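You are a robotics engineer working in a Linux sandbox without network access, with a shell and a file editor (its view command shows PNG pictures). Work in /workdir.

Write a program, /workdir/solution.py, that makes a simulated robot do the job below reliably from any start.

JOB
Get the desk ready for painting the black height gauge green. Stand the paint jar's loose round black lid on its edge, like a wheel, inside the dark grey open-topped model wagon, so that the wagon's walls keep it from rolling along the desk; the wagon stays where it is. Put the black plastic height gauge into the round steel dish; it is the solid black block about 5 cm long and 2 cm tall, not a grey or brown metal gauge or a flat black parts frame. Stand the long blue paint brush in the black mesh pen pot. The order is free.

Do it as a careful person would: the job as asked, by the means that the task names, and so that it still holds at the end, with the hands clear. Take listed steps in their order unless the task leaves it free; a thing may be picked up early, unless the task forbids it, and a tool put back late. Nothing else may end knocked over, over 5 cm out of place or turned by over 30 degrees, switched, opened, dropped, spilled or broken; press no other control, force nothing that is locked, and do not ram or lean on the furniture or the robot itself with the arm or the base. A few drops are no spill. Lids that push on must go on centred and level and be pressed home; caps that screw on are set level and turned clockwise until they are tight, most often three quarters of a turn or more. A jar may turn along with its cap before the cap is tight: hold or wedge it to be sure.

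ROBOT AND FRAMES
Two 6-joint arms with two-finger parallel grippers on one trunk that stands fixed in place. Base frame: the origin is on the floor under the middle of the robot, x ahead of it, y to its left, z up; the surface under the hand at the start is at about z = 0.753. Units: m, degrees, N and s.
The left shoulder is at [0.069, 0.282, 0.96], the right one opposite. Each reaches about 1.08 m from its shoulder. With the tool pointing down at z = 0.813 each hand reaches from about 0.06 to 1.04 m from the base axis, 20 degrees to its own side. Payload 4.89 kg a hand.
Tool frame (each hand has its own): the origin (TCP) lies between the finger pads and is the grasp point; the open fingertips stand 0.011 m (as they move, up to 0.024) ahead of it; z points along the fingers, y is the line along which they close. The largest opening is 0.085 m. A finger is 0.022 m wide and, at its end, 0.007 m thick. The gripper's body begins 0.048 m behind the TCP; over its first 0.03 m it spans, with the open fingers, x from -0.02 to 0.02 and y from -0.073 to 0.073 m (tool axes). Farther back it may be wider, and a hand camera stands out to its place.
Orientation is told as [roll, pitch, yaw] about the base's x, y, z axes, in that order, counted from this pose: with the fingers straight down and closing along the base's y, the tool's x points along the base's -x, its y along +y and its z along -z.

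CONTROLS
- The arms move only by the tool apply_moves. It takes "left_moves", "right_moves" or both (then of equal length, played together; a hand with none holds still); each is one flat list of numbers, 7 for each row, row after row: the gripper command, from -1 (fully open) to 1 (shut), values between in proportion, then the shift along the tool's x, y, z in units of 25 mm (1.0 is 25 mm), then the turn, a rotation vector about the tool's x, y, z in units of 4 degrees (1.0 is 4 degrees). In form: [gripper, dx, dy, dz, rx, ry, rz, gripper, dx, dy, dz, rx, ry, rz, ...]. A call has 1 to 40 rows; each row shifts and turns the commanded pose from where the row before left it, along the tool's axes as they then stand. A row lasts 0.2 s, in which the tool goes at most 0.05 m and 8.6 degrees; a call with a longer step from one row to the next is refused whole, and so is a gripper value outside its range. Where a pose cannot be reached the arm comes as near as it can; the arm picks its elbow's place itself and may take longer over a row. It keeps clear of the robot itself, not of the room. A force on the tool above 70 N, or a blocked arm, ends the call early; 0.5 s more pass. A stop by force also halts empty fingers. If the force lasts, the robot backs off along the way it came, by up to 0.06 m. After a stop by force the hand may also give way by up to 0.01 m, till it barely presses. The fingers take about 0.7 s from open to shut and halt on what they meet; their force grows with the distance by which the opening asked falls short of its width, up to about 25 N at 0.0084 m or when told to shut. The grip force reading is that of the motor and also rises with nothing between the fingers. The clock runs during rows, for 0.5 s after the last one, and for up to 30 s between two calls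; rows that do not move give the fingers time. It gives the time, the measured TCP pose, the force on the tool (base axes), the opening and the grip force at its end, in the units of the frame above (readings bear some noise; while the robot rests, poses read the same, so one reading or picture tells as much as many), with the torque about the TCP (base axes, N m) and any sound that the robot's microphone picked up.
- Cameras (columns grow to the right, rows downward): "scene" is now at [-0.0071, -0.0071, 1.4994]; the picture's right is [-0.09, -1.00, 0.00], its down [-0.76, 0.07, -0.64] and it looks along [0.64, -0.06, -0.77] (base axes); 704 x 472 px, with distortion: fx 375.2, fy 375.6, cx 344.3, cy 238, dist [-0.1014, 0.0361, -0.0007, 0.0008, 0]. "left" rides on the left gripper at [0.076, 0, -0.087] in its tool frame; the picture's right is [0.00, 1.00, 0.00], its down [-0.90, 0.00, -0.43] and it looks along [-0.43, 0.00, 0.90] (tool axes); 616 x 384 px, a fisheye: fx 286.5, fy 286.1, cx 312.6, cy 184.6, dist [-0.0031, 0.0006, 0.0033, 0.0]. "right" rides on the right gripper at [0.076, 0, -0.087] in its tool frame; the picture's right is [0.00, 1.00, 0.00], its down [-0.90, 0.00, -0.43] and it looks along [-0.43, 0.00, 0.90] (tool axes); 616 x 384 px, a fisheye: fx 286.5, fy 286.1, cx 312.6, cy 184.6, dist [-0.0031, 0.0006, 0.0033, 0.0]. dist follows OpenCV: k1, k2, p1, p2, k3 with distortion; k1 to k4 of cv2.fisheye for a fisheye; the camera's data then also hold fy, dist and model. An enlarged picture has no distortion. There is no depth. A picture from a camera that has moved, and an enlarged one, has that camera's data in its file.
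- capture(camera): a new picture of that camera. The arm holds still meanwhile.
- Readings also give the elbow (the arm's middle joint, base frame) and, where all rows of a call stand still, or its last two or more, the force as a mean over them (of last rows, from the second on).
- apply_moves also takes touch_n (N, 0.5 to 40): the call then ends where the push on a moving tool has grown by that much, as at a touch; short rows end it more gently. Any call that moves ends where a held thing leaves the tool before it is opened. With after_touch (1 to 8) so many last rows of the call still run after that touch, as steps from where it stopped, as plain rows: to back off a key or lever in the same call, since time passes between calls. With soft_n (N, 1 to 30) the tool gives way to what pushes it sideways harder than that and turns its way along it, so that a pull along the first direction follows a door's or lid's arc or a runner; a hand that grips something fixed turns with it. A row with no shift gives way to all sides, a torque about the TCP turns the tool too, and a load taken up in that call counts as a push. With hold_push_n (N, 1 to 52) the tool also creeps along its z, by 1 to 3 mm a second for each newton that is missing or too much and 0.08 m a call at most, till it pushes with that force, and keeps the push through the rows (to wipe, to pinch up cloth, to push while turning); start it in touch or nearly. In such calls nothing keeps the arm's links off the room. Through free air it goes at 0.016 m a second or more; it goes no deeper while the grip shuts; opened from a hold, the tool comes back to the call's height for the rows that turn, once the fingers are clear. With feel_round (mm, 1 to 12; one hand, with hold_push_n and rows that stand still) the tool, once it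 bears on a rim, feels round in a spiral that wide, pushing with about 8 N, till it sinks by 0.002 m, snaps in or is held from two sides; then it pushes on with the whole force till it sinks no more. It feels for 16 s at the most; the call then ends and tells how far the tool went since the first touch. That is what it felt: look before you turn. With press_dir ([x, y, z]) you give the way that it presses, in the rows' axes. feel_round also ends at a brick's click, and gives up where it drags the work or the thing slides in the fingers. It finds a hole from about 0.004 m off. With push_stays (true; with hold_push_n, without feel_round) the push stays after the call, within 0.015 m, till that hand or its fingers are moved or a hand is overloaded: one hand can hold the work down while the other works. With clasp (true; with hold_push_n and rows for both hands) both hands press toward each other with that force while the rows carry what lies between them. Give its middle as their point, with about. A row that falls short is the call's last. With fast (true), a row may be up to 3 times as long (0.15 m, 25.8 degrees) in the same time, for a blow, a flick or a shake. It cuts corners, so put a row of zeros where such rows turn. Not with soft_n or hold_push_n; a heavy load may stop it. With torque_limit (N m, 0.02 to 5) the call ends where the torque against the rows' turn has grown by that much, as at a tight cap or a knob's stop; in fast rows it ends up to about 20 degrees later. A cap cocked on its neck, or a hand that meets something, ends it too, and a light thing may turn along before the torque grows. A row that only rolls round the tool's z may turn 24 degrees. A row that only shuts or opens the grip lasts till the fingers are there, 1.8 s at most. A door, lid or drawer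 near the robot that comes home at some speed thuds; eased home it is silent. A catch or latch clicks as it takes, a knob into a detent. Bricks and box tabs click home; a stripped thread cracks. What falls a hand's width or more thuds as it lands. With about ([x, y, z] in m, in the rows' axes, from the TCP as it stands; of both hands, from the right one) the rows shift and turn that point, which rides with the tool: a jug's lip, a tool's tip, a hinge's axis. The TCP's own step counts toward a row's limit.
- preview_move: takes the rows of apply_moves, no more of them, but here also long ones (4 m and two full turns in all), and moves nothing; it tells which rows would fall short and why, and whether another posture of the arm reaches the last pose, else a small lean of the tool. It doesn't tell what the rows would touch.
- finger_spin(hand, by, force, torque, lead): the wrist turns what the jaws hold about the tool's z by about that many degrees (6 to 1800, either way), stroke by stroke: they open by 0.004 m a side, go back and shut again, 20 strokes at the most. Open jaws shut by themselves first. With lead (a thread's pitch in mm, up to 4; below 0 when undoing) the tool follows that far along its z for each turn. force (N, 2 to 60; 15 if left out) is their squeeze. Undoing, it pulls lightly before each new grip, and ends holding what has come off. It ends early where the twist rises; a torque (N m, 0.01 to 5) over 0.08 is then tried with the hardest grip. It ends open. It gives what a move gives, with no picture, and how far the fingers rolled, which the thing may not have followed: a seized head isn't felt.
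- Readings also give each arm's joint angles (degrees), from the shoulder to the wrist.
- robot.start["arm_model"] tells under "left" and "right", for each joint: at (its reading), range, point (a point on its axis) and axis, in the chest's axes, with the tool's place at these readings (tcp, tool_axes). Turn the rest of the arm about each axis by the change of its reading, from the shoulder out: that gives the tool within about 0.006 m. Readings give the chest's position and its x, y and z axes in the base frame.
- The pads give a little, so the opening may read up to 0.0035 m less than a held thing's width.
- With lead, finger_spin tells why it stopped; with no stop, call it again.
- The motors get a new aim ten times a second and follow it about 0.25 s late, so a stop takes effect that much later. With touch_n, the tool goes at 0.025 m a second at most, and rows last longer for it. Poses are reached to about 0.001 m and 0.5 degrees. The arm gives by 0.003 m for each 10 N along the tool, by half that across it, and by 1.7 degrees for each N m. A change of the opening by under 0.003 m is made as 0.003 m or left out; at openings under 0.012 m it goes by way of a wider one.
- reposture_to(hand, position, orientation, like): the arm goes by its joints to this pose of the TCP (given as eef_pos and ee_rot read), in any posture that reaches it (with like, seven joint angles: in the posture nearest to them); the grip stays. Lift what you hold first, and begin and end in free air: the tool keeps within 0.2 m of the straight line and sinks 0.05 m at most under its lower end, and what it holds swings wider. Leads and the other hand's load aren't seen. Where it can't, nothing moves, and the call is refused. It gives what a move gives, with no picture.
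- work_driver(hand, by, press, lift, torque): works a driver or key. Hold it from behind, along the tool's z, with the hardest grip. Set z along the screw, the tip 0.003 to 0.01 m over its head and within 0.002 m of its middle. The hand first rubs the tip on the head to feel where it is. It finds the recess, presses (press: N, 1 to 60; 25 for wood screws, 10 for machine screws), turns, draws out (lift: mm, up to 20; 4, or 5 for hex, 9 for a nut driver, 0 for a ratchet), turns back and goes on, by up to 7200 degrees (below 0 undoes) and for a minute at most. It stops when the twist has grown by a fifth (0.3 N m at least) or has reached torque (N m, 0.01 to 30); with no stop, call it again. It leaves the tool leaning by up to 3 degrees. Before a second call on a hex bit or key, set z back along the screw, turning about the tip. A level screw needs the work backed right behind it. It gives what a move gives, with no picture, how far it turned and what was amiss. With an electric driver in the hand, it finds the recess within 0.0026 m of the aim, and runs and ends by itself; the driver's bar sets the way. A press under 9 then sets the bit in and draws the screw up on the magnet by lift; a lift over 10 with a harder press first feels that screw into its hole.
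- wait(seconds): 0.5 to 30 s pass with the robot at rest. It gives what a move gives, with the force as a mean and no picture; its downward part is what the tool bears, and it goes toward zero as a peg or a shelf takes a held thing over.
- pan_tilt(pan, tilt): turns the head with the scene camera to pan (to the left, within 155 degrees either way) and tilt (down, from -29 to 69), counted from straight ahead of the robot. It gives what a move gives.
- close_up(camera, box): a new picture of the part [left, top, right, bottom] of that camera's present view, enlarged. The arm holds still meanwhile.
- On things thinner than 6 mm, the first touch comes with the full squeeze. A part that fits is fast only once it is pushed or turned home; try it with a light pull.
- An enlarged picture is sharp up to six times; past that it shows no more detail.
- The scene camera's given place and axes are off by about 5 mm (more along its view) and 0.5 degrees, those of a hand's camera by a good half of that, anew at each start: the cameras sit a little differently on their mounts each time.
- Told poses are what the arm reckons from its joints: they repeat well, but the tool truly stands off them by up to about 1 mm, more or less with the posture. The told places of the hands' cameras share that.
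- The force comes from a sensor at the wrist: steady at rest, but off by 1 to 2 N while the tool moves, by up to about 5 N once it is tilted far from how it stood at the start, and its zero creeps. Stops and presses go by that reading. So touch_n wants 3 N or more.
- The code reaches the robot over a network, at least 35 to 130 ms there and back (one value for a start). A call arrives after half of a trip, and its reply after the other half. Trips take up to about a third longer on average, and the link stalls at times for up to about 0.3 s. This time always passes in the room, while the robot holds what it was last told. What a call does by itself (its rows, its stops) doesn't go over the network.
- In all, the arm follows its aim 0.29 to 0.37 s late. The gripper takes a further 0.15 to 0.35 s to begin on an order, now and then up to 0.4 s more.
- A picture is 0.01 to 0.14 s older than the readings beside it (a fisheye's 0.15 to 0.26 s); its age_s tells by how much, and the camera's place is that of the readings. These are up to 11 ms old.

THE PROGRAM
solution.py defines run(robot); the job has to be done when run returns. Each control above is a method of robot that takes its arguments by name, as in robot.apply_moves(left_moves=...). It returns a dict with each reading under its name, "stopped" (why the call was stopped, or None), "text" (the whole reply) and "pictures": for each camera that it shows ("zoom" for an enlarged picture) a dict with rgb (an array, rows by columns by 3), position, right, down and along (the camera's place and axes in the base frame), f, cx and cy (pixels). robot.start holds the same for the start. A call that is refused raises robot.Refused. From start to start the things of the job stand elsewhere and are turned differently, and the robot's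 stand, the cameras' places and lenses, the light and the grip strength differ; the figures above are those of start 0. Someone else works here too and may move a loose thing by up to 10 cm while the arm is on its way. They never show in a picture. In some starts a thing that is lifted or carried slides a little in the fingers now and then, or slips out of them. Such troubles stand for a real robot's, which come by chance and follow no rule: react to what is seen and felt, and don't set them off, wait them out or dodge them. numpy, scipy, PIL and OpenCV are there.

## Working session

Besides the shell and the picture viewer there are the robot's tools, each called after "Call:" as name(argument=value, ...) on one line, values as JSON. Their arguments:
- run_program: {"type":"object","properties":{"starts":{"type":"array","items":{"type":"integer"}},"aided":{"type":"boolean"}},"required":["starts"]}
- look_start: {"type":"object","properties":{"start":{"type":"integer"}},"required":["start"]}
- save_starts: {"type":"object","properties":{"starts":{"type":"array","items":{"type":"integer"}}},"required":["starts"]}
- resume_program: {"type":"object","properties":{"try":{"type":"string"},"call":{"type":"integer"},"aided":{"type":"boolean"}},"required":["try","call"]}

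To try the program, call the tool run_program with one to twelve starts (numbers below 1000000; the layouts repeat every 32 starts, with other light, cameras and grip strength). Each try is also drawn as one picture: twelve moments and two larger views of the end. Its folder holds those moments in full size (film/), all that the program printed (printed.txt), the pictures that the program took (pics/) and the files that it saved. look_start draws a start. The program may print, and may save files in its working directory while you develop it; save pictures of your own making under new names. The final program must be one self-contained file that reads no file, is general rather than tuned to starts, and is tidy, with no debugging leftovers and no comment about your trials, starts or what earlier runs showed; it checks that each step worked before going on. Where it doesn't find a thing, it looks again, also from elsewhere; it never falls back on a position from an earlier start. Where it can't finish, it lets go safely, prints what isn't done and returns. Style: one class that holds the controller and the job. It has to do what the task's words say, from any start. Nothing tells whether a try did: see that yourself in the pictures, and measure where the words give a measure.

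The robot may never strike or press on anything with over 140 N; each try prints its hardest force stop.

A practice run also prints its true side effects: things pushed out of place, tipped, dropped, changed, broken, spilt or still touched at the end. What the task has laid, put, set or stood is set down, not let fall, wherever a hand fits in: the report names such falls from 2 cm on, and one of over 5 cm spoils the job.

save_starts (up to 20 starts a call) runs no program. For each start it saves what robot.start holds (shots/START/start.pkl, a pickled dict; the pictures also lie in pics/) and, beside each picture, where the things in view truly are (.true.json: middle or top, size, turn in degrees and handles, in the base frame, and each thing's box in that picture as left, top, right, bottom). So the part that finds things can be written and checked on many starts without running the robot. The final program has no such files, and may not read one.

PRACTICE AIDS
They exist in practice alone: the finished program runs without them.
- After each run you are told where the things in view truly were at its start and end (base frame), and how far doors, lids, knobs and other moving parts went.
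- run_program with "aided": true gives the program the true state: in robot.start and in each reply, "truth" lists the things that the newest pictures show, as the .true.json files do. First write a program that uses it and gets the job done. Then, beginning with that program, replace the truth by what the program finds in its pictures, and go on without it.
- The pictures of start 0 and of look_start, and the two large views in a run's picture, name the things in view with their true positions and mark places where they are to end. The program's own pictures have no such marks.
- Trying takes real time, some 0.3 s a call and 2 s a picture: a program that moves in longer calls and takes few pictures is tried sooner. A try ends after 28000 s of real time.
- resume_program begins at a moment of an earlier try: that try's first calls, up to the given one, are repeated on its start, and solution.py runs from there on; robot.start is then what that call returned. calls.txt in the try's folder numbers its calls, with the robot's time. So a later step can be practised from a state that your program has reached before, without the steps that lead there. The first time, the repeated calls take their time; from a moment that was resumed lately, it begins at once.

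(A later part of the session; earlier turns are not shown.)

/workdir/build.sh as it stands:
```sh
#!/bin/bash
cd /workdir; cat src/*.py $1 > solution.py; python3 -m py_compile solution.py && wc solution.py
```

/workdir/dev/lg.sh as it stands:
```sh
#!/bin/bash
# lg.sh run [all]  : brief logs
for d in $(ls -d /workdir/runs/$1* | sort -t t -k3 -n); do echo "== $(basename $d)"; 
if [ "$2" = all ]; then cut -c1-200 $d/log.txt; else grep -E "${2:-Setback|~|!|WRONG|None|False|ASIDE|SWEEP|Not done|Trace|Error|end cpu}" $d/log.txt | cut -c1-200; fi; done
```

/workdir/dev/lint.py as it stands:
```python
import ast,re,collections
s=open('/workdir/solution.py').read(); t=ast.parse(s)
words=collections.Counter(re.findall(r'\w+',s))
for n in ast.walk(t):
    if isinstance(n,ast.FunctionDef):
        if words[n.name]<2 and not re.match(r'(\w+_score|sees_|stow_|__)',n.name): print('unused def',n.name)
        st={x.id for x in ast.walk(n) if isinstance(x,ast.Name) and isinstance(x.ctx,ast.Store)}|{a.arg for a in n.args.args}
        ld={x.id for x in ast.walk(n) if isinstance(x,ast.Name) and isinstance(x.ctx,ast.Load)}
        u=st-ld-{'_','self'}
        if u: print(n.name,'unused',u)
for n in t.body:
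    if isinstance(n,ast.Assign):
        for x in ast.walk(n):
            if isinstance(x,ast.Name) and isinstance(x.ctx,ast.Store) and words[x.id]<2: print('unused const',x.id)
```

```bash
cd /workdir && cat > dev/b2.sh <<'E'
#!/bin/bash
/workdir/dev/lg.sh $1 "DROP|PARK|FREE|DRAG|SLOPE|Setback|!|WRONG|ASIDE|SWEEP|Not done|Trace|Error|line [0-9]|~ truth|end cpu" | grep -v -E "see scene (pot|gauge).*WRONG|forced drop|hand stopped: the held" | sed -E 's/Setback: //; s/ [0-9]+s\]/]/; s/stopped in row [0-9]+ \(.{4,5} hand\): //; s/; the comma.*\[\[/ [[/' | cut -c1-150 | awk '{k=$0; gsub(/[-+0-9.]+/,"",k); if ($0 ~ /^==/) delete seen; if (seen[k]++<3) print}'
E
chmod +x dev/b2.sh; dev/b2.sh 021; ./build.sh "dev/hook.py dev/x_drop.py"
```

```text
== 021_start74
[70] PARK fallback left [0.54  0.048 0.873]
   ~ truth 103 pick>take>grip black height gauge [0.875, -0.232, 0.763] -> [0.876, -0.232, 0.768] -167.0 34
   ~ truth 124 pick>line_up>travel art brush [0.576, 0.166, 0.755] -> [0.576, 0.22, 0.755] -130.0 0
the brush is not where the head saw it.
[127] PARK fallback left [0.583 0.175 0.856]
[139] PARK fallback left [0.646 0.403 1.04 ]
[145] SLOPE 0 [0.575 0.219 4.018] [0.576, 0.22, 0.755] -130.0
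[172] PARK fallback left [0.653 0.421 0.904]
[178] end cpu 18 [([0.51, -0.078, 0.781], 90), ([0.601, -0.535, 0.774], 0), ([0.659, 0.356, 0.847], 54)]
== 021_start75
[72] PARK fallback right [0.588 0.031 0.874]
[83] PARK fallback left [0.503 0.08  0.856]
[150] PARK fallback left [0.56  0.53  0.903]
[156] end cpu 17 [([0.504, 0.082, 0.781], 90), ([0.603, -0.393, 0.774], 0), ([0.581, 0.472, 0.847], 54)]
== 021_start76
[81] PARK fallback left [0.457 0.159 0.856]
   ~ truth 96 pick>line_up>travel black height gauge [0.731, -0.013, 0.763] -> [0.718, -0.077, 0.763] -127.0 0
the gauge is not where the head saw it.
[98] PARK fallback right [0.748 0.014 0.818]
[136] PARK fallback right [ 0.542 -0.425  0.837]
   ! stopped 160 _run_code>stow_brush>travel the held thing left the tool [[0.6326, 0.182, 0.8825]] t 233.1
the left hand stopped: the held thing left the tool; the commanded pose is now the measured one.
[181] SLOPE 0 [0.622 0.188 4.765] [0.621, 0.188, 0.755] -87.0
[208] PARK fallback left [0.604 0.421 0.907]
[214] end cpu 22 [([0.46, 0.161, 0.781], 90), ([0.544, -0.429, 0.774], 0), ([0.616, 0.361, 0.847], 54)]
== 021_start77
[72] PARK fallback left [0.53  0.008 0.874]
[90] PARK fallback right [ 0.584 -0.116  0.849]
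[124] PARK fallback right [ 0.529 -0.307  0.838]
[161] PARK fallback left [0.47  0.367 0.906]
[173] end cpu 20 [([0.59, -0.094, 0.781], 90), ([0.532, -0.305, 0.774], 0), ([0.482, 0.302, 0.847], 53)]
== 021_start78
[70] PARK fallback right [0.566 0.032 0.874]
[153] end cpu 16 [([0.566, 0.181, 0.781], 93), ([0.567, -0.43, 0.774], 0), ([0.629, 0.435, 0.847], 54)]
 1556  9939 86512 solution.py
```

```bash
cd /workdir; ls; cat build.sh; cat dev/b2.sh; wc -l src/*.py solution.py
```

```text
__pycache__
build.sh
dev
pics
runs
shots
solution.py
src
src_007
src_012
src_013
src_016
src_020
start0
view
#!/bin/bash
cd /workdir; cat src/*.py $1 > solution.py; python3 -m py_compile solution.py && wc solution.py
#!/bin/bash
/workdir/dev/lg.sh $1 "DROP|PARK|FREE|DRAG|SLOPE|Setback|!|WRONG|ASIDE|SWEEP|Not done|Trace|Error|line [0-9]|~ truth|end cpu" | grep -v -E "see scene (pot|gauge).*WRONG|forced drop|hand stopped: the held" | sed -E 's/Setback: //; s/ [0-9]+s\]/]/; s/stopped in row [0-9]+ \(.{4,5} hand\): //; s/; the comma.*\[\[/ [[/' | cut -c1-150 | awk '{k=$0; gsub(/[-+0-9.]+/,"",k); if ($0 ~ /^==/) delete seen; if (seen[k]++<3) print}'
   176 src/a_head.py
   317 src/b_motion.py
    79 src/c_calib.py
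   228 src/d_find.py
   253 src/e_look.py
   407 src/f_job.py
  1556 solution.py
  3016 total
```

Call:
run_program(starts=[79,80,81,82,83], aided=true)

```text
start 79: the program ran to its end; ended at 271 s after 211 calls; force stops 0; side effects: none; picture: runs/022_start79/film.png
truly, at the start (base frame, m): green paint lid middle [0.382, 0.0, 0.755], turned -90.0 degrees; open wagon floor top [0.46, 0.005, 0.765], turned 54.0 degrees; black height gauge middle [0.791, -0.179, 0.763], turned 178.0 degrees; dish top [0.48, -0.501, 0.764], turned 133.0 degrees; art brush middle [0.615, 0.343, 0.755], turned -175.0 degrees; pen pot middle [0.57, 0.179, 0.799], turned -96.0 degrees; tweezers middle [0.703, 0.234, 0.757], turned -58.0 degrees; tweezers leg middle [0.705, 0.239, 0.757], turned to -0.0 degrees (shut 0.0, open 5.0); green paint jar middle [0.499, -0.315, 0.77], turned -174.0 degrees; desk lamp head middle [0.966, 0.179, 1.17], turned to -0.0 degrees (shut -25.0, open 50.0); sprue offcut middle [0.483, -0.487, 0.765], turned 168.0 degrees; steel parts dish middle [0.48, -0.501, 0.771], turned 133.0 degrees; cross screwdriver middle [0.82, 0.41, 0.765], turned -4.0 degrees; blister pack middle [0.843, 0.119, 0.756], turned -96.0 degrees; scratched height gauge middle [0.745, 0.019, 0.759], turned 180.0 degrees; pencil middle [0.86, 0.375, 0.754], turned 1.0 degrees
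truly, at the end (base frame, m): green paint lid middle [0.45, -0.012, 0.781], turned 54.0 degrees; open wagon floor top [0.46, 0.005, 0.765], turned 54.0 degrees; black height gauge middle [0.449, -0.503, 0.774], turned 90.0 degrees; dish top [0.48, -0.501, 0.764], turned 133.0 degrees; art brush middle [0.567, 0.149, 0.847], turned -96.0 degrees; pen pot middle [0.57, 0.179, 0.799], turned -96.0 degrees; sprue offcut middle [0.483, -0.487, 0.765], turned 168.0 degrees; green paint jar middle [0.499, -0.315, 0.77], turned -174.0 degrees
truly, parts that move: tweezers leg turns from 0 (shut) to 5 (open) degrees: -0 at the start, -0 to -0 on the way, -0 at the end; desk lamp head turns from -25 (shut) to 50 (open) degrees: -0 at the start, -0 to -0 on the way, -0 at the end; keyboard fn key slides from 0 (shut) to 4 (open) mm: -0 at the start, -0 to -0 on the way, -0 at the end; keyboard menu key slides from 0 (shut) to 4 (open) mm: -0 at the start, -0 to -0 on the way, -0 at the end; keyboard second alt key slides from 0 (shut) to 4 (open) mm: -0 at the start, -0 to -0 on the way, -0 at the end; keyboard second ctrl key slides from 0 (shut) to 4 (open) mm: -0 at the start, -0 to -0 on the way, -0 at the end; keyboard back arrow key slides from 0 (shut) to 4 (open) mm: -0 at the start, -0 to -0 on the way, -0 at the end; keyboard slash key slides from 0 (shut) to 4 (open) mm: -0 at the start, -0 to -0 on the way, -0 at the end

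start 80: the program ran to its end; ended at 424 s after 298 calls; force stops 0; side effects: none; picture: runs/022_start80/film.png
truly, at the start (base frame, m): green paint lid middle [0.382, -0.05, 0.755], turned -90.0 degrees; open wagon floor top [0.581, -0.167, 0.765], turned -46.0 degrees; black height gauge middle [0.779, -0.273, 0.763], turned -133.0 degrees; dish top [0.492, -0.422, 0.764], turned -132.0 degrees; art brush middle [0.438, 0.307, 0.755], turned 140.0 degrees; pen pot middle [0.602, 0.271, 0.801], turned -87.0 degrees; tweezers middle [0.703, 0.184, 0.757], turned -58.0 degrees; steel parts dish middle [0.492, -0.422, 0.771], turned -132.0 degrees; tweezers leg middle [0.705, 0.189, 0.757], turned to -0.0 degrees (shut 0.0, open 5.0); open wagon middle [0.581, -0.167, 0.767], turned -46.0 degrees; green paint jar middle [0.387, -0.262, 0.77], turned 22.0 degrees; model shunter middle [0.71, -0.585, 0.794], turned -90.0 degrees
truly, at the end (base frame, m): green paint lid middle [0.58, -0.167, 0.781], turned 132.0 degrees; open wagon floor top [0.58, -0.166, 0.765], turned -46.0 degrees; black height gauge middle [0.49, -0.391, 0.774], turned -179.0 degrees; dish top [0.492, -0.422, 0.764], turned -132.0 degrees; art brush middle [0.602, 0.241, 0.848], turned -91.0 degrees; pen pot middle [0.602, 0.271, 0.801], turned -86.0 degrees; steel parts dish middle [0.492, -0.422, 0.771], turned -132.0 degrees
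truly, parts that move: tweezers leg turns from 0 (shut) to 5 (open) degrees: -0 at the start, -0 to -0 on the way, -0 at the end; open wagon axle turns from 0 (shut) to 360 (open) degrees: -12.7 at the start, -12.7 to -10.7 on the way, -10.7 at the end; keyboard menu key slides from 0 (shut) to 4 (open) mm: -0 at the start, -0 to -0 on the way, -0 at the end; keyboard second ctrl key slides from 0 (shut) to 4 (open) mm: -0 at the start, -0 to -0 on the way, -0 at the end; keyboard fn key slides from 0 (shut) to 4 (open) mm: -0 at the start, -0 to -0 on the way, -0 at the end; keyboard back arrow key slides from 0 (shut) to 4 (open) mm: -0 at the start, -0 to -0 on the way, -0 at the end; keyboard second alt key slides from 0 (shut) to 4 (open) mm: -0 at the start, -0 to -0 on the way, -0 at the end; keyboard down arrow key slides from 0 (shut) to 4 (open) mm: -0 at the start, -0 to -0 on the way, -0 at the end

start 81: the program ran to its end; ended at 609 s after 537 calls; force stops 0; side effects: paint/cap on the floor; gauge was dropped, not set down; black height gauge was let fall 5 cm into its place; picture: runs/022_start81/film.png
truly, at the start (base frame, m): green paint lid middle [0.382, 0.0, 0.755], turned -90.0 degrees; open wagon floor top [0.456, -0.16, 0.765], turned 102.0 degrees; black height gauge middle [0.742, -0.246, 0.763], turned -128.0 degrees; dish top [0.447, -0.376, 0.764], turned -13.0 degrees; art brush middle [0.437, 0.374, 0.755], turned -160.0 degrees; pen pot middle [0.454, 0.136, 0.799], turned 122.0 degrees; tweezers middle [0.703, 0.234, 0.757], turned -58.0 degrees; tweezers leg middle [0.705, 0.239, 0.757], turned to -0.0 degrees (shut 0.0, open 5.0); sprue offcut middle [0.44, -0.362, 0.765], turned 7.0 degrees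; sprue offcut middle [0.452, -0.39, 0.765], turned 22.0 degrees; steel parts dish middle [0.447, -0.376, 0.771], turned -13.0 degrees; green paint jar middle [0.465, -0.027, 0.77], turned -151.0 degrees; open wagon middle [0.456, -0.16, 0.767], turned 102.0 degrees; scratched height gauge middle [0.745, 0.019, 0.759], turned 180.0 degrees; model shunter middle [0.71, -0.535, 0.794], turned -90.0 degrees; grey height gauge middle [0.786, 0.026, 0.76], turned -53.0 degrees
truly, at the end (base frame, m): green paint lid middle [0.369, -0.112, 0.005], turned 171.0 degrees; open wagon floor top [0.456, -0.16, 0.765], turned 102.0 degrees; black height gauge middle [0.489, -0.354, 0.769], turned -57.0 degrees; dish top [0.447, -0.376, 0.764], turned -13.0 degrees; art brush middle [0.449, 0.107, 0.847], turned -97.0 degrees; pen pot middle [0.454, 0.136, 0.799], turned 122.0 degrees; sprue offcut middle [0.452, -0.39, 0.765], turned 22.0 degrees; sprue offcut middle [0.44, -0.362, 0.765], turned 7.0 degrees; steel parts dish middle [0.447, -0.376, 0.771], turned -13.0 degrees
truly, parts that move: tweezers leg turns from 0 (shut) to 5 (open) degrees: -0 at the start, -0 to -0 on the way, -0 at the end; model shunter axle turns from 0 (shut) to 360 (open) degrees: 0 at the start, 0 to 0 on the way, 0 at the end; keyboard back arrow key slides from 0 (shut) to 4 (open) mm: -0 at the start, -0 to -0 on the way, -0 at the end; keyboard down arrow key slides from 0 (shut) to 4 (open) mm: -0 at the start, -0 to -0 on the way, -0 at the end; keyboard second ctrl key slides from 0 (shut) to 4 (open) mm: -0 at the start, -0 to -0 on the way, -0 at the end; keyboard forward arrow key slides from 0 (shut) to 4 (open) mm: -0 at the start, -0 to -0 on the way, -0 at the end; keyboard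 menu key slides from 0 (shut) to 4 (open) mm: -0 at the start, -0 to -0 on the way, -0 at the end; ink pad lid turns from 0 (shut) to 178 (open) degrees: 178 at the start, 178 to 178 on the way, 178 at the end

start 82: the program ran to its end; ended at 538 s after 419 calls; force stops 0; side effects: none; picture: runs/022_start82/film.png
truly, at the start (base frame, m): green paint lid middle [0.382, 0.0, 0.755], turned -90.0 degrees; open wagon floor top [0.575, 0.069, 0.765], turned -79.0 degrees; black height gauge middle [0.769, -0.202, 0.763], turned 86.0 degrees; dish top [0.515, -0.278, 0.764], turned -88.0 degrees; art brush middle [0.444, 0.104, 0.755], turned 171.0 degrees; pen pot middle [0.475, 0.361, 0.799], turned -141.0 degrees; green paint jar middle [0.575, -0.118, 0.77], turned 63.0 degrees; steel parts dish middle [0.515, -0.278, 0.771], turned -88.0 degrees; open wagon middle [0.575, 0.069, 0.767], turned -79.0 degrees; tweezers middle [0.703, 0.234, 0.757], turned -58.0 degrees; tweezers leg middle [0.705, 0.239, 0.757], turned to -0.0 degrees (shut 0.0, open 5.0); studded height gauge middle [0.766, -0.016, 0.759], turned -82.0 degrees; desk lamp head middle [0.966, 0.179, 1.17], turned to -0.0 degrees (shut -25.0, open 50.0); scratched height gauge middle [0.745, 0.019, 0.759], turned 180.0 degrees
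truly, at the end (base frame, m): green paint lid middle [0.577, 0.062, 0.781], turned 102.0 degrees; open wagon floor top [0.576, 0.062, 0.765], turned -79.0 degrees; black height gauge middle [0.496, -0.255, 0.773], turned 45.0 degrees; dish top [0.515, -0.278, 0.764], turned -88.0 degrees; art brush middle [0.479, 0.33, 0.846], turned -74.0 degrees; pen pot middle [0.475, 0.361, 0.799], turned -141.0 degrees
truly, parts that move: tweezers leg turns from 0 (shut) to 5 (open) degrees: -0 at the start, -0 to -0 on the way, -0 at the end; desk lamp head turns from -25 (shut) to 50 (open) degrees: -0 at the start, -0 to -0 on the way, -0 at the end; open wagon axle turns from 0 (shut) to 360 (open) degrees: -0 at the start, -0 to -0 on the way, -0 at the end; open wagon axle turns from 0 (shut) to 360 (open) degrees: -0 at the start, -0 to -0 on the way, -0 at the end; open wagon axle turns from 0 (shut) to 360 (open) degrees: 19.3 at the start, 19.3 to 19.3 on the way, 19.3 at the end; open wagon axle turns from 0 (shut) to 360 (open) degrees: 19.3 at the start, 19.3 to 19.3 on the way, 19.3 at the end; open wagon axle turns from 0 (shut) to 360 (open) degrees: 15.1 at the start, 15.1 to 16.1 on the way, 16.1 at the end; keyboard fn key slides from 0 (shut) to 4 (open) mm: -0 at the start, -0 to -0 on the way, -0 at the end

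start 83: the program ran to its end; ended at 291 s after 218 calls; force stops 0; side effects: none; picture: runs/022_start83/film.png
truly, at the start (base frame, m): green paint lid middle [0.382, 0.0, 0.755], turned -90.0 degrees; open wagon floor top [0.584, 0.174, 0.765], turned -33.0 degrees; black height gauge middle [0.728, -0.237, 0.763], turned -146.0 degrees; dish top [0.457, -0.427, 0.764], turned -34.0 degrees; art brush middle [0.432, 0.218, 0.755], turned 58.0 degrees; pen pot middle [0.522, 0.499, 0.799], turned -31.0 degrees; open wagon middle [0.584, 0.174, 0.767], turned -33.0 degrees; tweezers middle [0.703, 0.234, 0.757], turned -58.0 degrees; tweezers leg middle [0.705, 0.239, 0.757], turned to -0.0 degrees (shut 0.0, open 5.0); green paint jar middle [0.51, -0.107, 0.77], turned -134.0 degrees; cross screwdriver middle [0.82, 0.41, 0.765], turned -4.0 degrees; sprue offcut middle [0.455, -0.412, 0.765], turned -14.0 degrees; small screwdriver middle [0.74, 0.555, 0.754], turned 28.0 degrees; rubber stamp middle [0.585, 0.64, 0.788], turned -90.0 degrees; steel parts dish middle [0.457, -0.427, 0.771], turned -34.0 degrees
truly, at the end (base frame, m): green paint lid middle [0.562, 0.189, 0.781], turned 146.0 degrees; open wagon floor top [0.584, 0.174, 0.765], turned -33.0 degrees; black height gauge middle [0.489, -0.432, 0.773], turned -90.0 degrees; dish top [0.457, -0.427, 0.764], turned -34.0 degrees; art brush middle [0.529, 0.471, 0.847], turned -71.0 degrees; pen pot middle [0.522, 0.499, 0.799], turned -31.0 degrees; sprue offcut middle [0.455, -0.412, 0.765], turned -14.0 degrees; sprue offcut middle [0.457, -0.442, 0.765], turned 1.0 degrees; steel parts dish middle [0.457, -0.427, 0.771], turned -34.0 degrees
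truly, parts that move: tweezers leg turns from 0 (shut) to 5 (open) degrees: -0 at the start, -0 to -0 on the way, -0 at the end; keyboard second ctrl key slides from 0 (shut) to 4 (open) mm: -0 at the start, -0 to -0 on the way, -0 at the end; keyboard back arrow key slides from 0 (shut) to 4 (open) mm: -0 at the start, -0 to -0 on the way, -0 at the end; keyboard menu key slides from 0 (shut) to 4 (open) mm: -0 at the start, -0 to -0 on the way, -0 at the end; keyboard down arrow key slides from 0 (shut) to 4 (open) mm: -0 at the start, -0 to -0 on the way, -0 at the end; keyboard fn key slides from 0 (shut) to 4 (open) mm: -0 at the start, -0 to -0 on the way, -0 at the end; keyboard forward arrow key slides from 0 (shut) to 4 (open) mm: -0 at the start, -0 to -0 on the way, -0 at the end; keyboard second alt key slides from 0 (shut) to 4 (open) mm: -0 at the start, -0 to -0 on the way, -0 at the end
```

```bash
cd /workdir; dev/b2.sh 022; cat dev/x_drop.py
```

```text
== 022_start79
[86] DROP wheel [0.466 0.012 0.838] lean 0
[131] DROP gauge [ 0.79  -0.18   0.803] lean 0
[211] end cpu 29 [([0.45, -0.012, 0.781], 90), ([0.449, -0.503, 0.774], 0), ([0.567, 0.149, 0.847], 53)]
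== 022_start80
   ! stopped 76 put_in>line_up>travel the held thing left the tool; the comm [[0.4222, 0.3998, 1.2004], [0.6063, -0.1933, 0.8389]] t 97.7
the right hand stopped: the held thing left the tool; the commanded pose is now the measured one.
[98] FREE [ 0.594 -0.18   2.333] [0.595, -0.179, 0.778]
[108] DROP lid [ 0.594 -0.18   0.838] lean 0
[130] FREE [ 0.591 -0.178  2.338] [0.593, -0.177, 0.778]
[138] ASIDE right
   ~ truth 206 pick>take>grip black height gauge [0.779, -0.273, 0.763] -> [0.778, -0.273, 0.768] -133.0 34
[211] DROP gauge [ 0.664 -0.328  0.834] lean 0
[298] end cpu 37 [([0.58, -0.167, 0.781], 90), ([0.49, -0.391, 0.774], 0), ([0.602, 0.241, 0.848], 53)]
== 022_start81
[66] DROP lid [ 0.471 -0.089  0.838] lean 28
[106] SWEEP lid
[155] SWEEP wheel
the lid is not to be seen.
[227] DROP gauge [ 0.474 -0.361  0.834] lean 0
[263] see right gauge 0.76 (0.474 -0.345 127) err -14.9 +8.6 +4 WRONG
[291] DROP brush [0.443 0.057 1.001] lean 70
[314] SLOPE 0 [ 0.423 -0.061  4.574] [0.423, -0.061, 0.755] -99.0
[337] DROP brush [ 0.425 -0.053  0.839] lean 3
[360] SLOPE 0 [ 0.425 -0.043  4.563] [0.426, -0.044, 0.755] -98.0
[434] SWEEP lid
[483] SWEEP wheel
[510] see left wheel 0.64 (0.470 0.071 99) err +101.0 +183.3 -72 WRONG
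the lid is not to be seen.
Not done: the lid is not in the wagon.
[537] end cpu 90 [([0.369, -0.112, 0.005], 180), ([0.489, -0.354, 0.769], 123), ([0.449, 0.107, 0.847], 54)]
== 022_start82
[60] DROP lid [ 0.384 -0.001  0.79 ] lean 0
   ~ truth 118 put_in>set_down>move open wagon floor [0.575, 0.069, 0.765] -> [0.576, 0.064, 0.765] -80.0 None
[118] DROP wheel [0.575 0.072 0.822] lean 0
   ~ truth 121 stand_back>release>move green paint lid [0.568, 0.069, 0.782] -> [0.573, 0.071, 0.778] 0.0 149
[140] FREE [0.574 0.071 1.76 ] [0.573, 0.071, 0.778]
[148] ASIDE left
[223] DROP gauge [ 0.599 -0.224  0.834] lean 0
[244] DRAG right gauge
   ~ truth 254 stow_gauge>pick>drag black height gauge [0.616, -0.24, 0.759] -> [0.623, -0.228, 0.759] 62.0 57
there was no room for the fingers beside the gauge.
   ~ truth 322 _run_code>stow_brush>travel open wagon floor [0.575, 0.067, 0.765] -> [0.576, 0.062, 0.765] -79.0 None
[324] DROP brush [0.43  0.113 0.83 ] lean 0
[344] SLOPE 0 [0.452 0.138 3.251] [0.451, 0.14, 0.754] -173.0
[365] DROP brush [0.502 0.228 0.965] lean 49
[385] SLOPE 0 [0.512 0.172 4.894] [0.512, 0.174, 0.754] -79.0
[419] end cpu 46 [([0.577, 0.062, 0.781], 90), ([0.496, -0.255, 0.773], 57), ([0.479, 0.33, 0.846], 111)]
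== 022_start83
[77] DROP wheel [0.614 0.153 0.838] lean 0
[123] DROP gauge [ 0.558 -0.344  0.834] lean 0
[218] end cpu 29 [([0.562, 0.189, 0.781], 90), ([0.489, -0.432, 0.773], 57), ([0.529, 0.471, 0.847], 54)]

DROPS={'lid':(1,0.7,22),'wheel':(1,0.8,30),'gauge':(1,0.7,40),'brush':(2,0.8,55)}
def extra(j,log,wrapm,T):
    rng=np.random.default_rng(); left={k:v[0] for k,v in DROPS.items()}; clock={}; real=j.play
    def play(hand,poses,**o):
        l=j.load[hand]
        if not l or j.opening[hand]!=0 or j.opening[OTHER[hand]]==0 or len(poses)<2 or 'touch_n' in o and o['touch_n']<4: return real(hand,poses,**o)
        key=(l.name,hand,sum(j.tries.values()))
        if key not in clock: clock[key]=int(rng.integers(6,DROPS[l.name][2]+6)) if left[l.name] and rng.random()<DROPS[l.name][1] else 10**6
        k=clock[key]; clock[key]-=len(poses)
        if k>=len(poses) or k>35: 
            clock[key]=max(clock[key],0); return real(hand,poses,**o)
        left[l.name]-=1; j.tiles.clear()
        ps=(poses+poses[-1:]*3)[:k+3]; rows=j.moves(hand,ps)[hand+'_moves']
        for i in range(k,len(ps)): rows[7*i]=float(1-2*(j.state[hand+'_opening']+0.02)/WIDEST)
        j.state=j.robot.apply_moves(**{hand+'_moves':rows}); j.state=j.robot.wait(seconds=1.0); real(hand,[j.pose(hand)])
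        log('DROP',l.name,np.round(poses[k][0],3),'lean %.0f'%np.degrees(np.linalg.norm(yaw_and_lean(poses[k][1])[1])))
        return 'forced drop'
    j.play=play
```

```bash
cd /workdir; cat src/f_job.py
```

```text
    # ---------------------------------------------------------------- picking up and setting down

    def choose(self, hand, poses, ignore=(), margin=0.01):
        """The first of these poses that the arm reaches with a margin to spare, or else the roomiest, or None."""
        posts, opening, load = self.posts(ignore), self.opening[hand], self.load[hand]
        gaps = np.array([self.gap(*self.hand_balls(pose, opening, load), posts) for pose in poses])
        for index in np.argsort(-np.minimum(gaps, margin), kind="stable"):
            if gaps[index] > 0.003 and self.route(hand, [shifted(poses[index], 0.08 * UP), poses[index]], 0.045):
                return poses[index]
        return None

    def yaws(self, hand, yaw):
        """A yaw and its opposite, the handier one first."""
        own = yaw_and_lean(self.pose(hand)[1])[0]
        return sorted((yaw, yaw + np.pi), key=lambda yaw: abs(wrap(yaw - own)) + abs(wrap(yaw)) / 2)

    def line_up(self, hand, name, poses, height):
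        """Brings a hand that high over the best of a thing's poses and returns it, or None if none has room.
        The hand first stands a little to one side, where its camera sees the whole thing."""
        goal = self.choose(hand, poses(), (name,))
        for _ in range(5):
            if not goal:
                return None
            self.travel(hand, *[shifted(goal, (height + more) * UP - back * goal[1][:, 0])
                                for more in (0, 0.03, 0.07) for back in (0.035, 0.0)])
            if not (self.measure(hand, name, lenience=0.1) or self.load[hand] and self.measure(hand, name, 0.12)):
                self.misses[name].append(self.places[name])
                raise RuntimeError(f"the {name} is not where the head saw it")
            if not self.load[hand]:
                self.look_round(goal[0])
            last, goal = goal, self.choose(hand, poses(), (name,))
            if goal and alike(last, goal, 0.015, 0.3):
                self.travel(hand, shifted(goal, height * UP))
                return goal
        raise RuntimeError(f"the {name} does not stay in one place")

    def check_grip(self, hand, name):
        if not GRIPS[name].least < self.state[hand + "_opening"] < GRIPS[name].most:
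            raise RuntimeError(f"the {name} is not properly in the {hand} hand")

    def drag(self, hand, name):
        """Draws a thing out of a tight place, with the tips of the shut fingers on its top."""
        def tops():
            top = at(self.places[name], self.floor(name, self.places[name]) + KINDS[name].height)
            return [touching(top, tool_axes(yaw), 0.0) for yaw in sorted(np.arange(-6, 6) * np.pi / 6, key=abs)]

        def room(shift):
            poses = [shifted(top, share * shift - KINDS[name].height * UP) for share in (0.25, 0.5, 0.75, 1.0)]
            gaps = [self.gap(*self.hand_balls(pose, 0.0), self.posts((name,))) for pose in poses]
            end = top[0] + shift
            return min(sum(gaps), 2 * (end[0] - self.front)) - 0.05 * apart(end, (self.front + 0.2, 0.0))

        self.grip(hand, 0.0)
        top = self.line_up(hand, name, tops, 0.03)
        if top:
            self.feel(hand, shifted(top, -0.7 * KINDS[name].height * UP), 0.02, step=0.002)
            shift = max(circle(np.zeros(3), 0.05, 16), key=room)
            self.play(hand, self.path(self.pose(hand), shifted(self.pose(hand), shift), 0.003), hold_push_n=4.0)
            self.move(hand, shifted(self.pose(hand), 0.02 * UP), step=0.005)

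    def pick(self, hand, name, grasps, opening):
        """Takes a thing by the best of its grasps, each a point under it and the tool's axes.
        After a miss, another grasp comes first."""
        def poses():
            poses = [touching(*grasp, opening) for grasp in grasps()]
            return poses[self.missed(name, self.places[name]) % 4:] + poses

        self.park(OTHER[hand])
        self.grip(hand, opening)
        grasp = self.line_up(hand, name, poses, KINDS[name].height + 0.022)
        if not grasp:
            self.drag(hand, name)
            raise RuntimeError(f"there was no room for the fingers beside the {name}")
        self.take(hand, name, grasp)

    def take(self, hand, name, grasp):
        """Feels for the surface on both sides of a thing, grips the thing and lifts it a little."""
        self.misses[name].append(self.places[name])
        if self.feel(hand, shifted(grasp, -0.005 * UP), 0.009, step=0.002) > 0.03:
            raise RuntimeError(f"the fingers met something on the way down to the {name}")
        felt = self.pose(hand)[0][2] - grasp[0][2]
        swing = fingertip((GRIPS[name].least + GRIPS[name].most) / 2) - fingertip(self.opening[hand])
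        self.move(hand, shifted(grasp, (felt + swing + GRIPS[name].height) * UP))
        self.grip(hand, 0.0)
        self.check_grip(hand, name)
        place, axes = self.pose(hand)
        balls = self.covers.pop(name)
        balls[:, :3] = (balls[:, :3] + (felt - KINDS[name].height / 2) * UP - place) @ axes
        self.load[hand] = Load(name, balls)
        self.move(hand, shifted((place, axes), 0.015 * UP), step=0.005)
        self.check_grip(hand, name)
        self.misses[name].pop()

    def resting(self, hand, point, yaw):
        """The pose, at that yaw, in which the load rests level on a surface at a point."""
        name, balls = self.load[hand]
        way = balls[-1] - balls[0]
        pitch = turn([0, np.arctan(way[2] / way[0]) if name == "brush" else 0.0, 0])
        return point + ((pitch @ balls[0, :3])[2] + KINDS[name].height / 2) * UP, tool_axes(yaw) @ pitch

    def set_down(self, hand, goal, early):
        """Lowers the load until it stands, which may be up to early above the pose."""
        self.move(hand, shifted(goal, (early + 0.003) * UP), step=0.005, touch_n=6.0)
        if self.feel(hand, shifted(goal, -0.008 * UP), 0.011) > 0.008 + early:
            raise RuntimeError(f"the {self.load[hand].name} met something on the way down")

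    def release(self, hand, spare):
        """Opens the fingers by that much and draws them straight back."""
        self.grip(hand, self.state[hand + "_opening"] + spare)
        self.load[hand] = None
        place, axes = self.pose(hand)
        self.move(hand, (place - 0.05 * axes[:, 2], axes), step=0.008)

    def put_in(self, hand, home, seats, depth, early):
        """Lines the load up over a container of that depth, sets it down in the best of its seats and lets go."""
        name = self.load[hand].name
        seat = self.line_up(hand, home, seats, depth + 0.017)
        if not seat:
            raise RuntimeError(f"there is no room for the hand over the {home}")
        self.check_grip(hand, name)
        self.set_down(hand, seat, early)
        self.release(hand, 0.013)

    def put_aside(self, hand):
        """Sets what a hand holds down on a free part of the desk, with room to grip it anew."""
        spots = lattice((self.front + 0.14, 0.15 * SIDE[hand]), (0.06, 0.3), 0.03, DESK)
        spots = sorted(spots, key=lambda spot: apart(spot, self.pose(hand)[0]))
        poses = [self.resting(hand, spot, yaw) for spot in spots if not self.inside("dish", spot)
                 for yaw in self.yaws(hand, np.pi / 2)]
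        posts = self.posts()
        posts[:, 3] += np.where(posts[:, 2] >= POT_TOP, 0.07, 0.02)
        poses.sort(key=lambda pose: -min(self.gap(*self.hand_balls(pose, 0.03, self.load[hand]), posts), 0.003))
        goal = self.choose(hand, poses[:40]) or poses[0]
        self.travel(hand, shifted(goal, 0.03 * UP))
        self.set_down(hand, goal, 0.02)
        self.release(hand, 0.014)

    def stand_back(self):
        """Empties both hands, setting down what they still hold, parks them and looks at the desk."""
        for hand in sorted(HANDS, key=lambda hand: self.load[hand] is not None):
            if self.load[hand] and self.state[hand + "_opening"] > 0.002:
                self.move(hand, shifted(self.pose(hand), 0.02 * UP))
                self.put_aside(hand)
            elif self.opening[hand] == 0 or self.pose(hand)[0][2] < CLUTTER:
                self.release(hand, 0.012 if self.opening[hand] == 0 else 0.0)
            self.park(hand)
        self.aim_head(WORK_MIDDLE - [0.09, 0, 0])

    # ---------------------------------------------------------------- the lid

    def meeting(self, giver):
        """The poses, in a V, in which one hand holds the lid by its rim and the other by its faces."""
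        taker, posts = OTHER[giver], self.posts()
        options = []
        for z, azimuth in itertools.product((0.075, 0.09, 0.12, 0.16), (0.0, -0.4, 0.4)):
            side = heading(azimuth + SIDE[giver] * np.pi / 2)
            giving, taking = -(side + UP) / np.sqrt(2), (side - UP) / np.sqrt(2)
            for spot in lattice((self.front + 0.16, 0.0), (0.04, 0.2), 0.04, DESK + z):
                give = (spot - giving * (fingertip(2 * LID_RADIUS) - 0.0048),
                        np.column_stack([taking, np.cross(giving, taking), giving]))
                take = (spot - taking * (fingertip(LID_THICKNESS) + 0.002),
                        np.column_stack([-heading(azimuth), np.cross(taking, -heading(azimuth)), taking]))
                gap = min(self.gap(*self.hand_balls(pose, 0.05), posts) for pose in (give, take))
                below = (np.linalg.norm(posts[:, :2] - spot[:2], axis=1) - posts[:, 3]).min()
                cost = 4 * z + 0.1 * abs(azimuth) + 0.3 * apart(spot, self.places["wagon"]) - 2 * min(below, 0.05)
                if gap > 0.004:
                    options.append((cost - 10 * min(gap, 0.012), give, take))
        for _, give, take in sorted(options, key=lambda option: option[0]):
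            approach = shifted(take, 0.12 * UP - 0.08 * take[1][:, 2])
            if self.clear_route(giver, give) and self.clear_route(taker, approach):
                return give, take
        raise RuntimeError("there is no room to pass the lid from hand to hand")

    def pass_lid(self, giver):
        """Passes the lid to the other hand, which then holds it on edge."""
        taker = OTHER[giver]
        give, take = self.meeting(giver)
        self.grip(taker, 0.03)
        self.travel(giver, give)
        self.travel(taker, shifted(take, -0.05 * take[1][:, 2]))
        self.check_grip(giver, "lid")
        self.move(taker, shifted(take, -0.022 * take[1][:, 2]), step=0.008)
        if self.feel(taker, take, 0.002, step=0.002) > 0.003:
            raise RuntimeError("the fingers met the lid's rim")
        self.grip(taker, 0.0)
        self.check_grip(taker, "wheel")
        ahead = fingertip(LID_THICKNESS) + 0.002
        self.load[taker] = Load("wheel", np.array([[0, 0, ahead, LID_RADIUS]]))
        self.release(giver, 0.018)
        self.check_grip(taker, "wheel")
        self.park(giver)

    def free_lid(self):
        """Takes a lid that has fallen over out of the wagon and lays it on the desk.
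        Where an end wall leaves no room for a finger, the lid is gripped above the walls."""
        lid = self.places["lid"]
        hand = "right" if lid[1] < 0 else "left"
        point = at(lid, WAGON_FLOOR if apart(lid, self.places["wagon"]) < 0.009 else WAGON_TOP + 0.005)
        self.grip(hand, 0.044)
        grasps = [touching(point, tool_axes(yaw), 0.044) for yaw in self.yaws(hand, lid[2] + np.pi / 2)]
        grasp = self.choose(hand, grasps, ("wagon", "lid"))
        if not grasp:
            raise RuntimeError("there is no room for the hand over the wagon")
        self.travel(hand, shifted(grasp, 0.035 * UP))
        self.take(hand, "lid", grasp)
        self.stand_back()

    def stow_lid(self):
        """A lid that lies flat is gripped by its rim and passed on, to get it on edge."""
        self.need("wagon")
        if "lid" in self.covers and self.inside("wagon", self.places["lid"]):
            self.free_lid()
        form = self.find_lid_form()
        hand = "right" if self.places[form][1] < self.places["wagon"][1] else "left"

        def rim_grasps():
            point = at(self.places["lid"], self.floor("lid", self.places["lid"]))
            return [(point, tool_axes(-SIDE[hand] * yaw)) for yaw in np.radians([60, 90, 30, 0, 120, -30, -60])]

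        def face_grasps():
            point = at(self.places["wheel"], self.floor("wheel", self.places["wheel"]))
            return [(point, tool_axes(yaw)) for yaw in self.yaws(hand, self.places["wheel"][2])]

        def seats():
            wagon = self.places["wagon"]
            return [self.resting(hand, at(wagon, WAGON_FLOOR), yaw) for yaw in self.yaws(hand, wagon[2])]

        if form == "lid":
            self.pick(hand, "lid", rim_grasps, 0.052)
            self.pass_lid(hand)
            hand = OTHER[hand]
        else:
            self.pick(hand, "wheel", face_grasps, 0.032)
        self.put_in(hand, "wagon", seats, WAGON_TOP - WAGON_FLOOR, 0.009)

    # ---------------------------------------------------------------- the gauge

    def bare_bearings(self):
        """The bearings from the dish's middle in which no small parts lie on its floor."""
        middle = at(self.places["dish"], DISH_FLOOR)
        view = self.view("scene", circle(middle, DISH_RADIUS))
        bearings = np.arange(24) * np.pi / 12
        places = np.array([[*(middle + 0.03 * heading(bearing))[:2], bearing] for bearing in bearings])
        parts = self.sample(view, "solid", self.spread(places, lattice((-0.008, 0), (0.018, 0.022), 0.001, DISH_FLOOR)))
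        return bearings[np.argsort(self.average(parts))][:4]

    def stow_gauge(self):
        self.need("dish")
        bearings = self.bare_bearings()
        self.need("gauge")
        hand = "right" if self.places["gauge"][1] + self.places["dish"][1] < 0.2 else "left"

        def grasps():
            place = self.places["gauge"]
            return [(at(place, self.floor("gauge", place)) + along * heading(place[2]), tool_axes(yaw))
                    for along in (0.0, 0.007, -0.007) for yaw in self.yaws(hand, place[2])]

        def seats():
            middle = at(self.places["dish"], DISH_FLOOR)
            return [self.resting(hand, middle + 0.03 * heading(bearing), yaw)
                    for bearing in bearings for yaw in self.yaws(hand, bearing + np.pi / 2)]

        self.pick(hand, "gauge", grasps, 0.038)
        self.put_in(hand, "dish", seats, DISH_TOP - DISH_FLOOR, 0.012)

    # ---------------------------------------------------------------- the brush

    def held_brush(self, hand):
        """The handle's end and the way to the bristles, in the tool's frame."""
        first, last = self.load[hand].balls[[0, -1], :3]
        way = (last - first) / np.linalg.norm(last - first)
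        return first - BRUSH_RADIUS * way, way

    def measure_held_brush(self, hand):
        """Sees with the head how the brush sits between the fingers, as it may have slid or swung."""
        place, axes = self.pose(hand)
        end, way = self.held_brush(hand)
        middle = place + axes @ (end + way * BRUSH_LENGTH / 2)
        view = self.view("scene", np.vstack([circle(middle + z * UP, 0.06) for z in (-0.14, 0.14)]))
        angles = np.arctan2(way[2], way[0]) + np.arange(-0.9, 0.9, 0.015)
        depths, angles, lengths = np.meshgrid(np.arange(0, 0.03, 0.003), angles, np.arange(0.04, 0.22, 0.002))
        ways = np.stack([np.cos(angles), 0 * angles, np.sin(angles)], -1).reshape(-1, 3)
        ends = depths.reshape(-1, 1) * UP - lengths.reshape(-1, 1) * ways
        scores = self.handle_score(reframed(view, place, axes), ends, ways)
        if scores.max() < 0.55:
            raise RuntimeError("the brush is not to be seen in the hand")
        end, way = (values[scores > scores.max() - 0.02].mean(0) for values in (ends, ways))
        balls = beads(end + BRUSH_RADIUS * way, end + (BRUSH_LENGTH - BRUSH_RADIUS) * way, BRUSH_RADIUS)
        self.load[hand] = self.load[hand]._replace(balls=balls)

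    def brush_grasps(self):
        """Grasps on the brush. The first ones, toward the bristles and with the camera on that side,
        serve to stand it in the pot. The others only serve to fetch it from a tight place."""
        place, slope = self.places["brush"], self.slopes["brush"]
        middle, way = at(place, self.floor("brush", place)), heading(place[2], slope)
        good = itertools.product([np.pi], (0.0, 0.25, 0.45), (0.135, 0.155, 0.125, 0.175, 0.145, 0.185))
        poor = itertools.product((0.0, np.pi), (0.0, 0.3, -0.3), (0.115, 0.135, 0.095, 0.155, 0.075, 0.18))
        last = itertools.product((0.0, np.pi), (0.0, -0.3, -0.5), (0.06, 0.045))
        grasps = []
        for flip, pitch, length in itertools.chain(good, poor, last):
            point = middle + (length - BRUSH_LENGTH / 2) * way
            lean = (pitch - slope) * heading(place[2] + np.pi / 2)
            grasps.append((at(point, max(point[2] - 0.012, DESK)), tool_axes(place[2] + flip, lean)))
        return grasps

    def brush_poses(self, hand, azimuth):
        """The poses that hold the brush at each stage of its way, with its bristles toward that azimuth."""
        end, way = self.held_brush(hand)
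        poses = []
        for slope, z, distance in BRUSH_STAGES:
            axes = tool_axes(azimuth + np.pi, (slope + np.arctan2(way[2], way[0])) * np.cross(heading(azimuth), UP))
            poses.append((at(self.places["pot"], z) + distance * heading(azimuth) - axes @ end, axes))
        return poses

    def brush_azimuth(self, hand):
        """The way in which the brush is to lean in the pot: across the head's line of sight, if the arm can."""
        sight = np.arctan2(self.places["pot"][1], self.places["pot"][0])
        for azimuth in sight - SIDE[hand] * np.radians([115, 130, 100, 75, 55, -75, -90]):
            level, *stages = self.brush_poses(hand, azimuth)
            stages.append(shifted(stages[-1], -0.05 * stages[-1][1][:, 2]))
            carry = self.clear_route(hand, level) or self.clear_route(hand, shifted(level, 0.05 * UP))
            rest = carry and self.route(hand, stages, 0.025, (carry[0][-1], carry[1][-1]), self.held_brush(hand)[0])
            clear = rest and self.route_gaps(hand, rest, 0.03, None).min() > 0.005
            if clear and self.reaches(hand, carry[0] + rest[0]):
                return azimuth
        raise RuntimeError("the arm cannot bring the brush over the pot")

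    def stow_brush(self):
        """The brush is carried low and level, turned bristles up beside the pot and lowered onto its floor."""
        self.need("pot")
        self.need("brush")
        if self.tries["brush"] > 1:
            self.find_brush_slope()
        hand = "left" if self.places["brush"][1] + self.places["pot"][1] > -0.2 else "right"
        self.pick(hand, "brush", self.brush_grasps, 0.03)
        end, way = self.held_brush(hand)
        if way[0] < 0 or end[0] * way[0] + (end[2] - fingertip(0.009)) * way[2] > -0.12:
            raise RuntimeError("the brush lies too tight to be gripped near its bristles")
        azimuth = self.brush_azimuth(hand)
        level, beside, over, seat = self.brush_poses(hand, azimuth)
        self.travel(hand, level, shifted(level, 0.05 * UP))
        self.travel(hand, beside, about=end)
        for _ in range(5):
            self.travel(hand, over, about=self.held_brush(hand)[0])
            self.check_grip(hand, "brush")
            self.measure_held_brush(hand)
            if not (self.measure("scene", "pot") or self.measure("scene", "pot", 0.12)):
                raise RuntimeError("the pot is no longer where it was")
            over, seat = self.brush_poses(hand, azimuth)[-2:]
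            if alike(self.pose(hand), over, 0.015, 0.1):
                break
        self.move(hand, over)
        self.set_down(hand, seat, 0.012)
        self.release(hand, 0.025)

    # ---------------------------------------------------------------- the whole job

    def persist(self, step, *arguments):
        """Tries a step, with both hands free at first, until it has worked or the attempts are spent."""
        for _ in range(ATTEMPTS):
            try:
                self.stand_back()
                step(*arguments)
                return True
            except (RuntimeError, LookupError, ValueError, self.robot.Refused) as trouble:
                print(f"Setback: {trouble}.")
                self.state = self.robot.wait(seconds=1.0)
                if isinstance(trouble, LookupError):
                    break
        return False

    def prepare(self):
        self.find_front()
        self.scan("pot")
        self.calibrate()

    def stow(self, name):
        """Puts a thing where it belongs, and sees that it is there."""
        self.survey()
        self.tries[name] += 1
        if self.tries[name] == 1 or not self.is_stowed(name, expected=False):
            getattr(self, "stow_" + name)()
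            self.stand_back()
            if not self.is_stowed(name, expected=True):
                raise RuntimeError(f"the {name} has not stayed in the {HOMES[name]}")
        self.stowed.add(name)

    def review(self):
        self.stowed = {name for name in HOMES if self.is_stowed(name, expected=name in self.stowed)}

    def run(self):
        self.persist(self.prepare)
        for _ in range(2):
            for name in HOMES:
                if name not in self.stowed:
                    self.persist(self.stow, name)
            self.persist(self.review)
            if len(self.stowed) == len(HOMES):
                print("The lid stands in the wagon, the gauge lies in the dish and the brush stands in the pot.")
                return
        for name in HOMES.keys() - self.stowed:
            print(f"Not done: the {name} is not in the {HOMES[name]}.")


def run(robot):
    DeskJob(robot).run()
```

```bash
cd /workdir; ./build.sh; python3 dev/lint.py; grep -n -i -E "truth|open\(|pickle|json|debug|TODO" solution.py; md5sum solution.py
```

```text
 1460  9543 80212 solution.py
sees_lid_stowed unused {'row'}
04fa78ffbce817da63da145a79aa6dd7  solution.py
```

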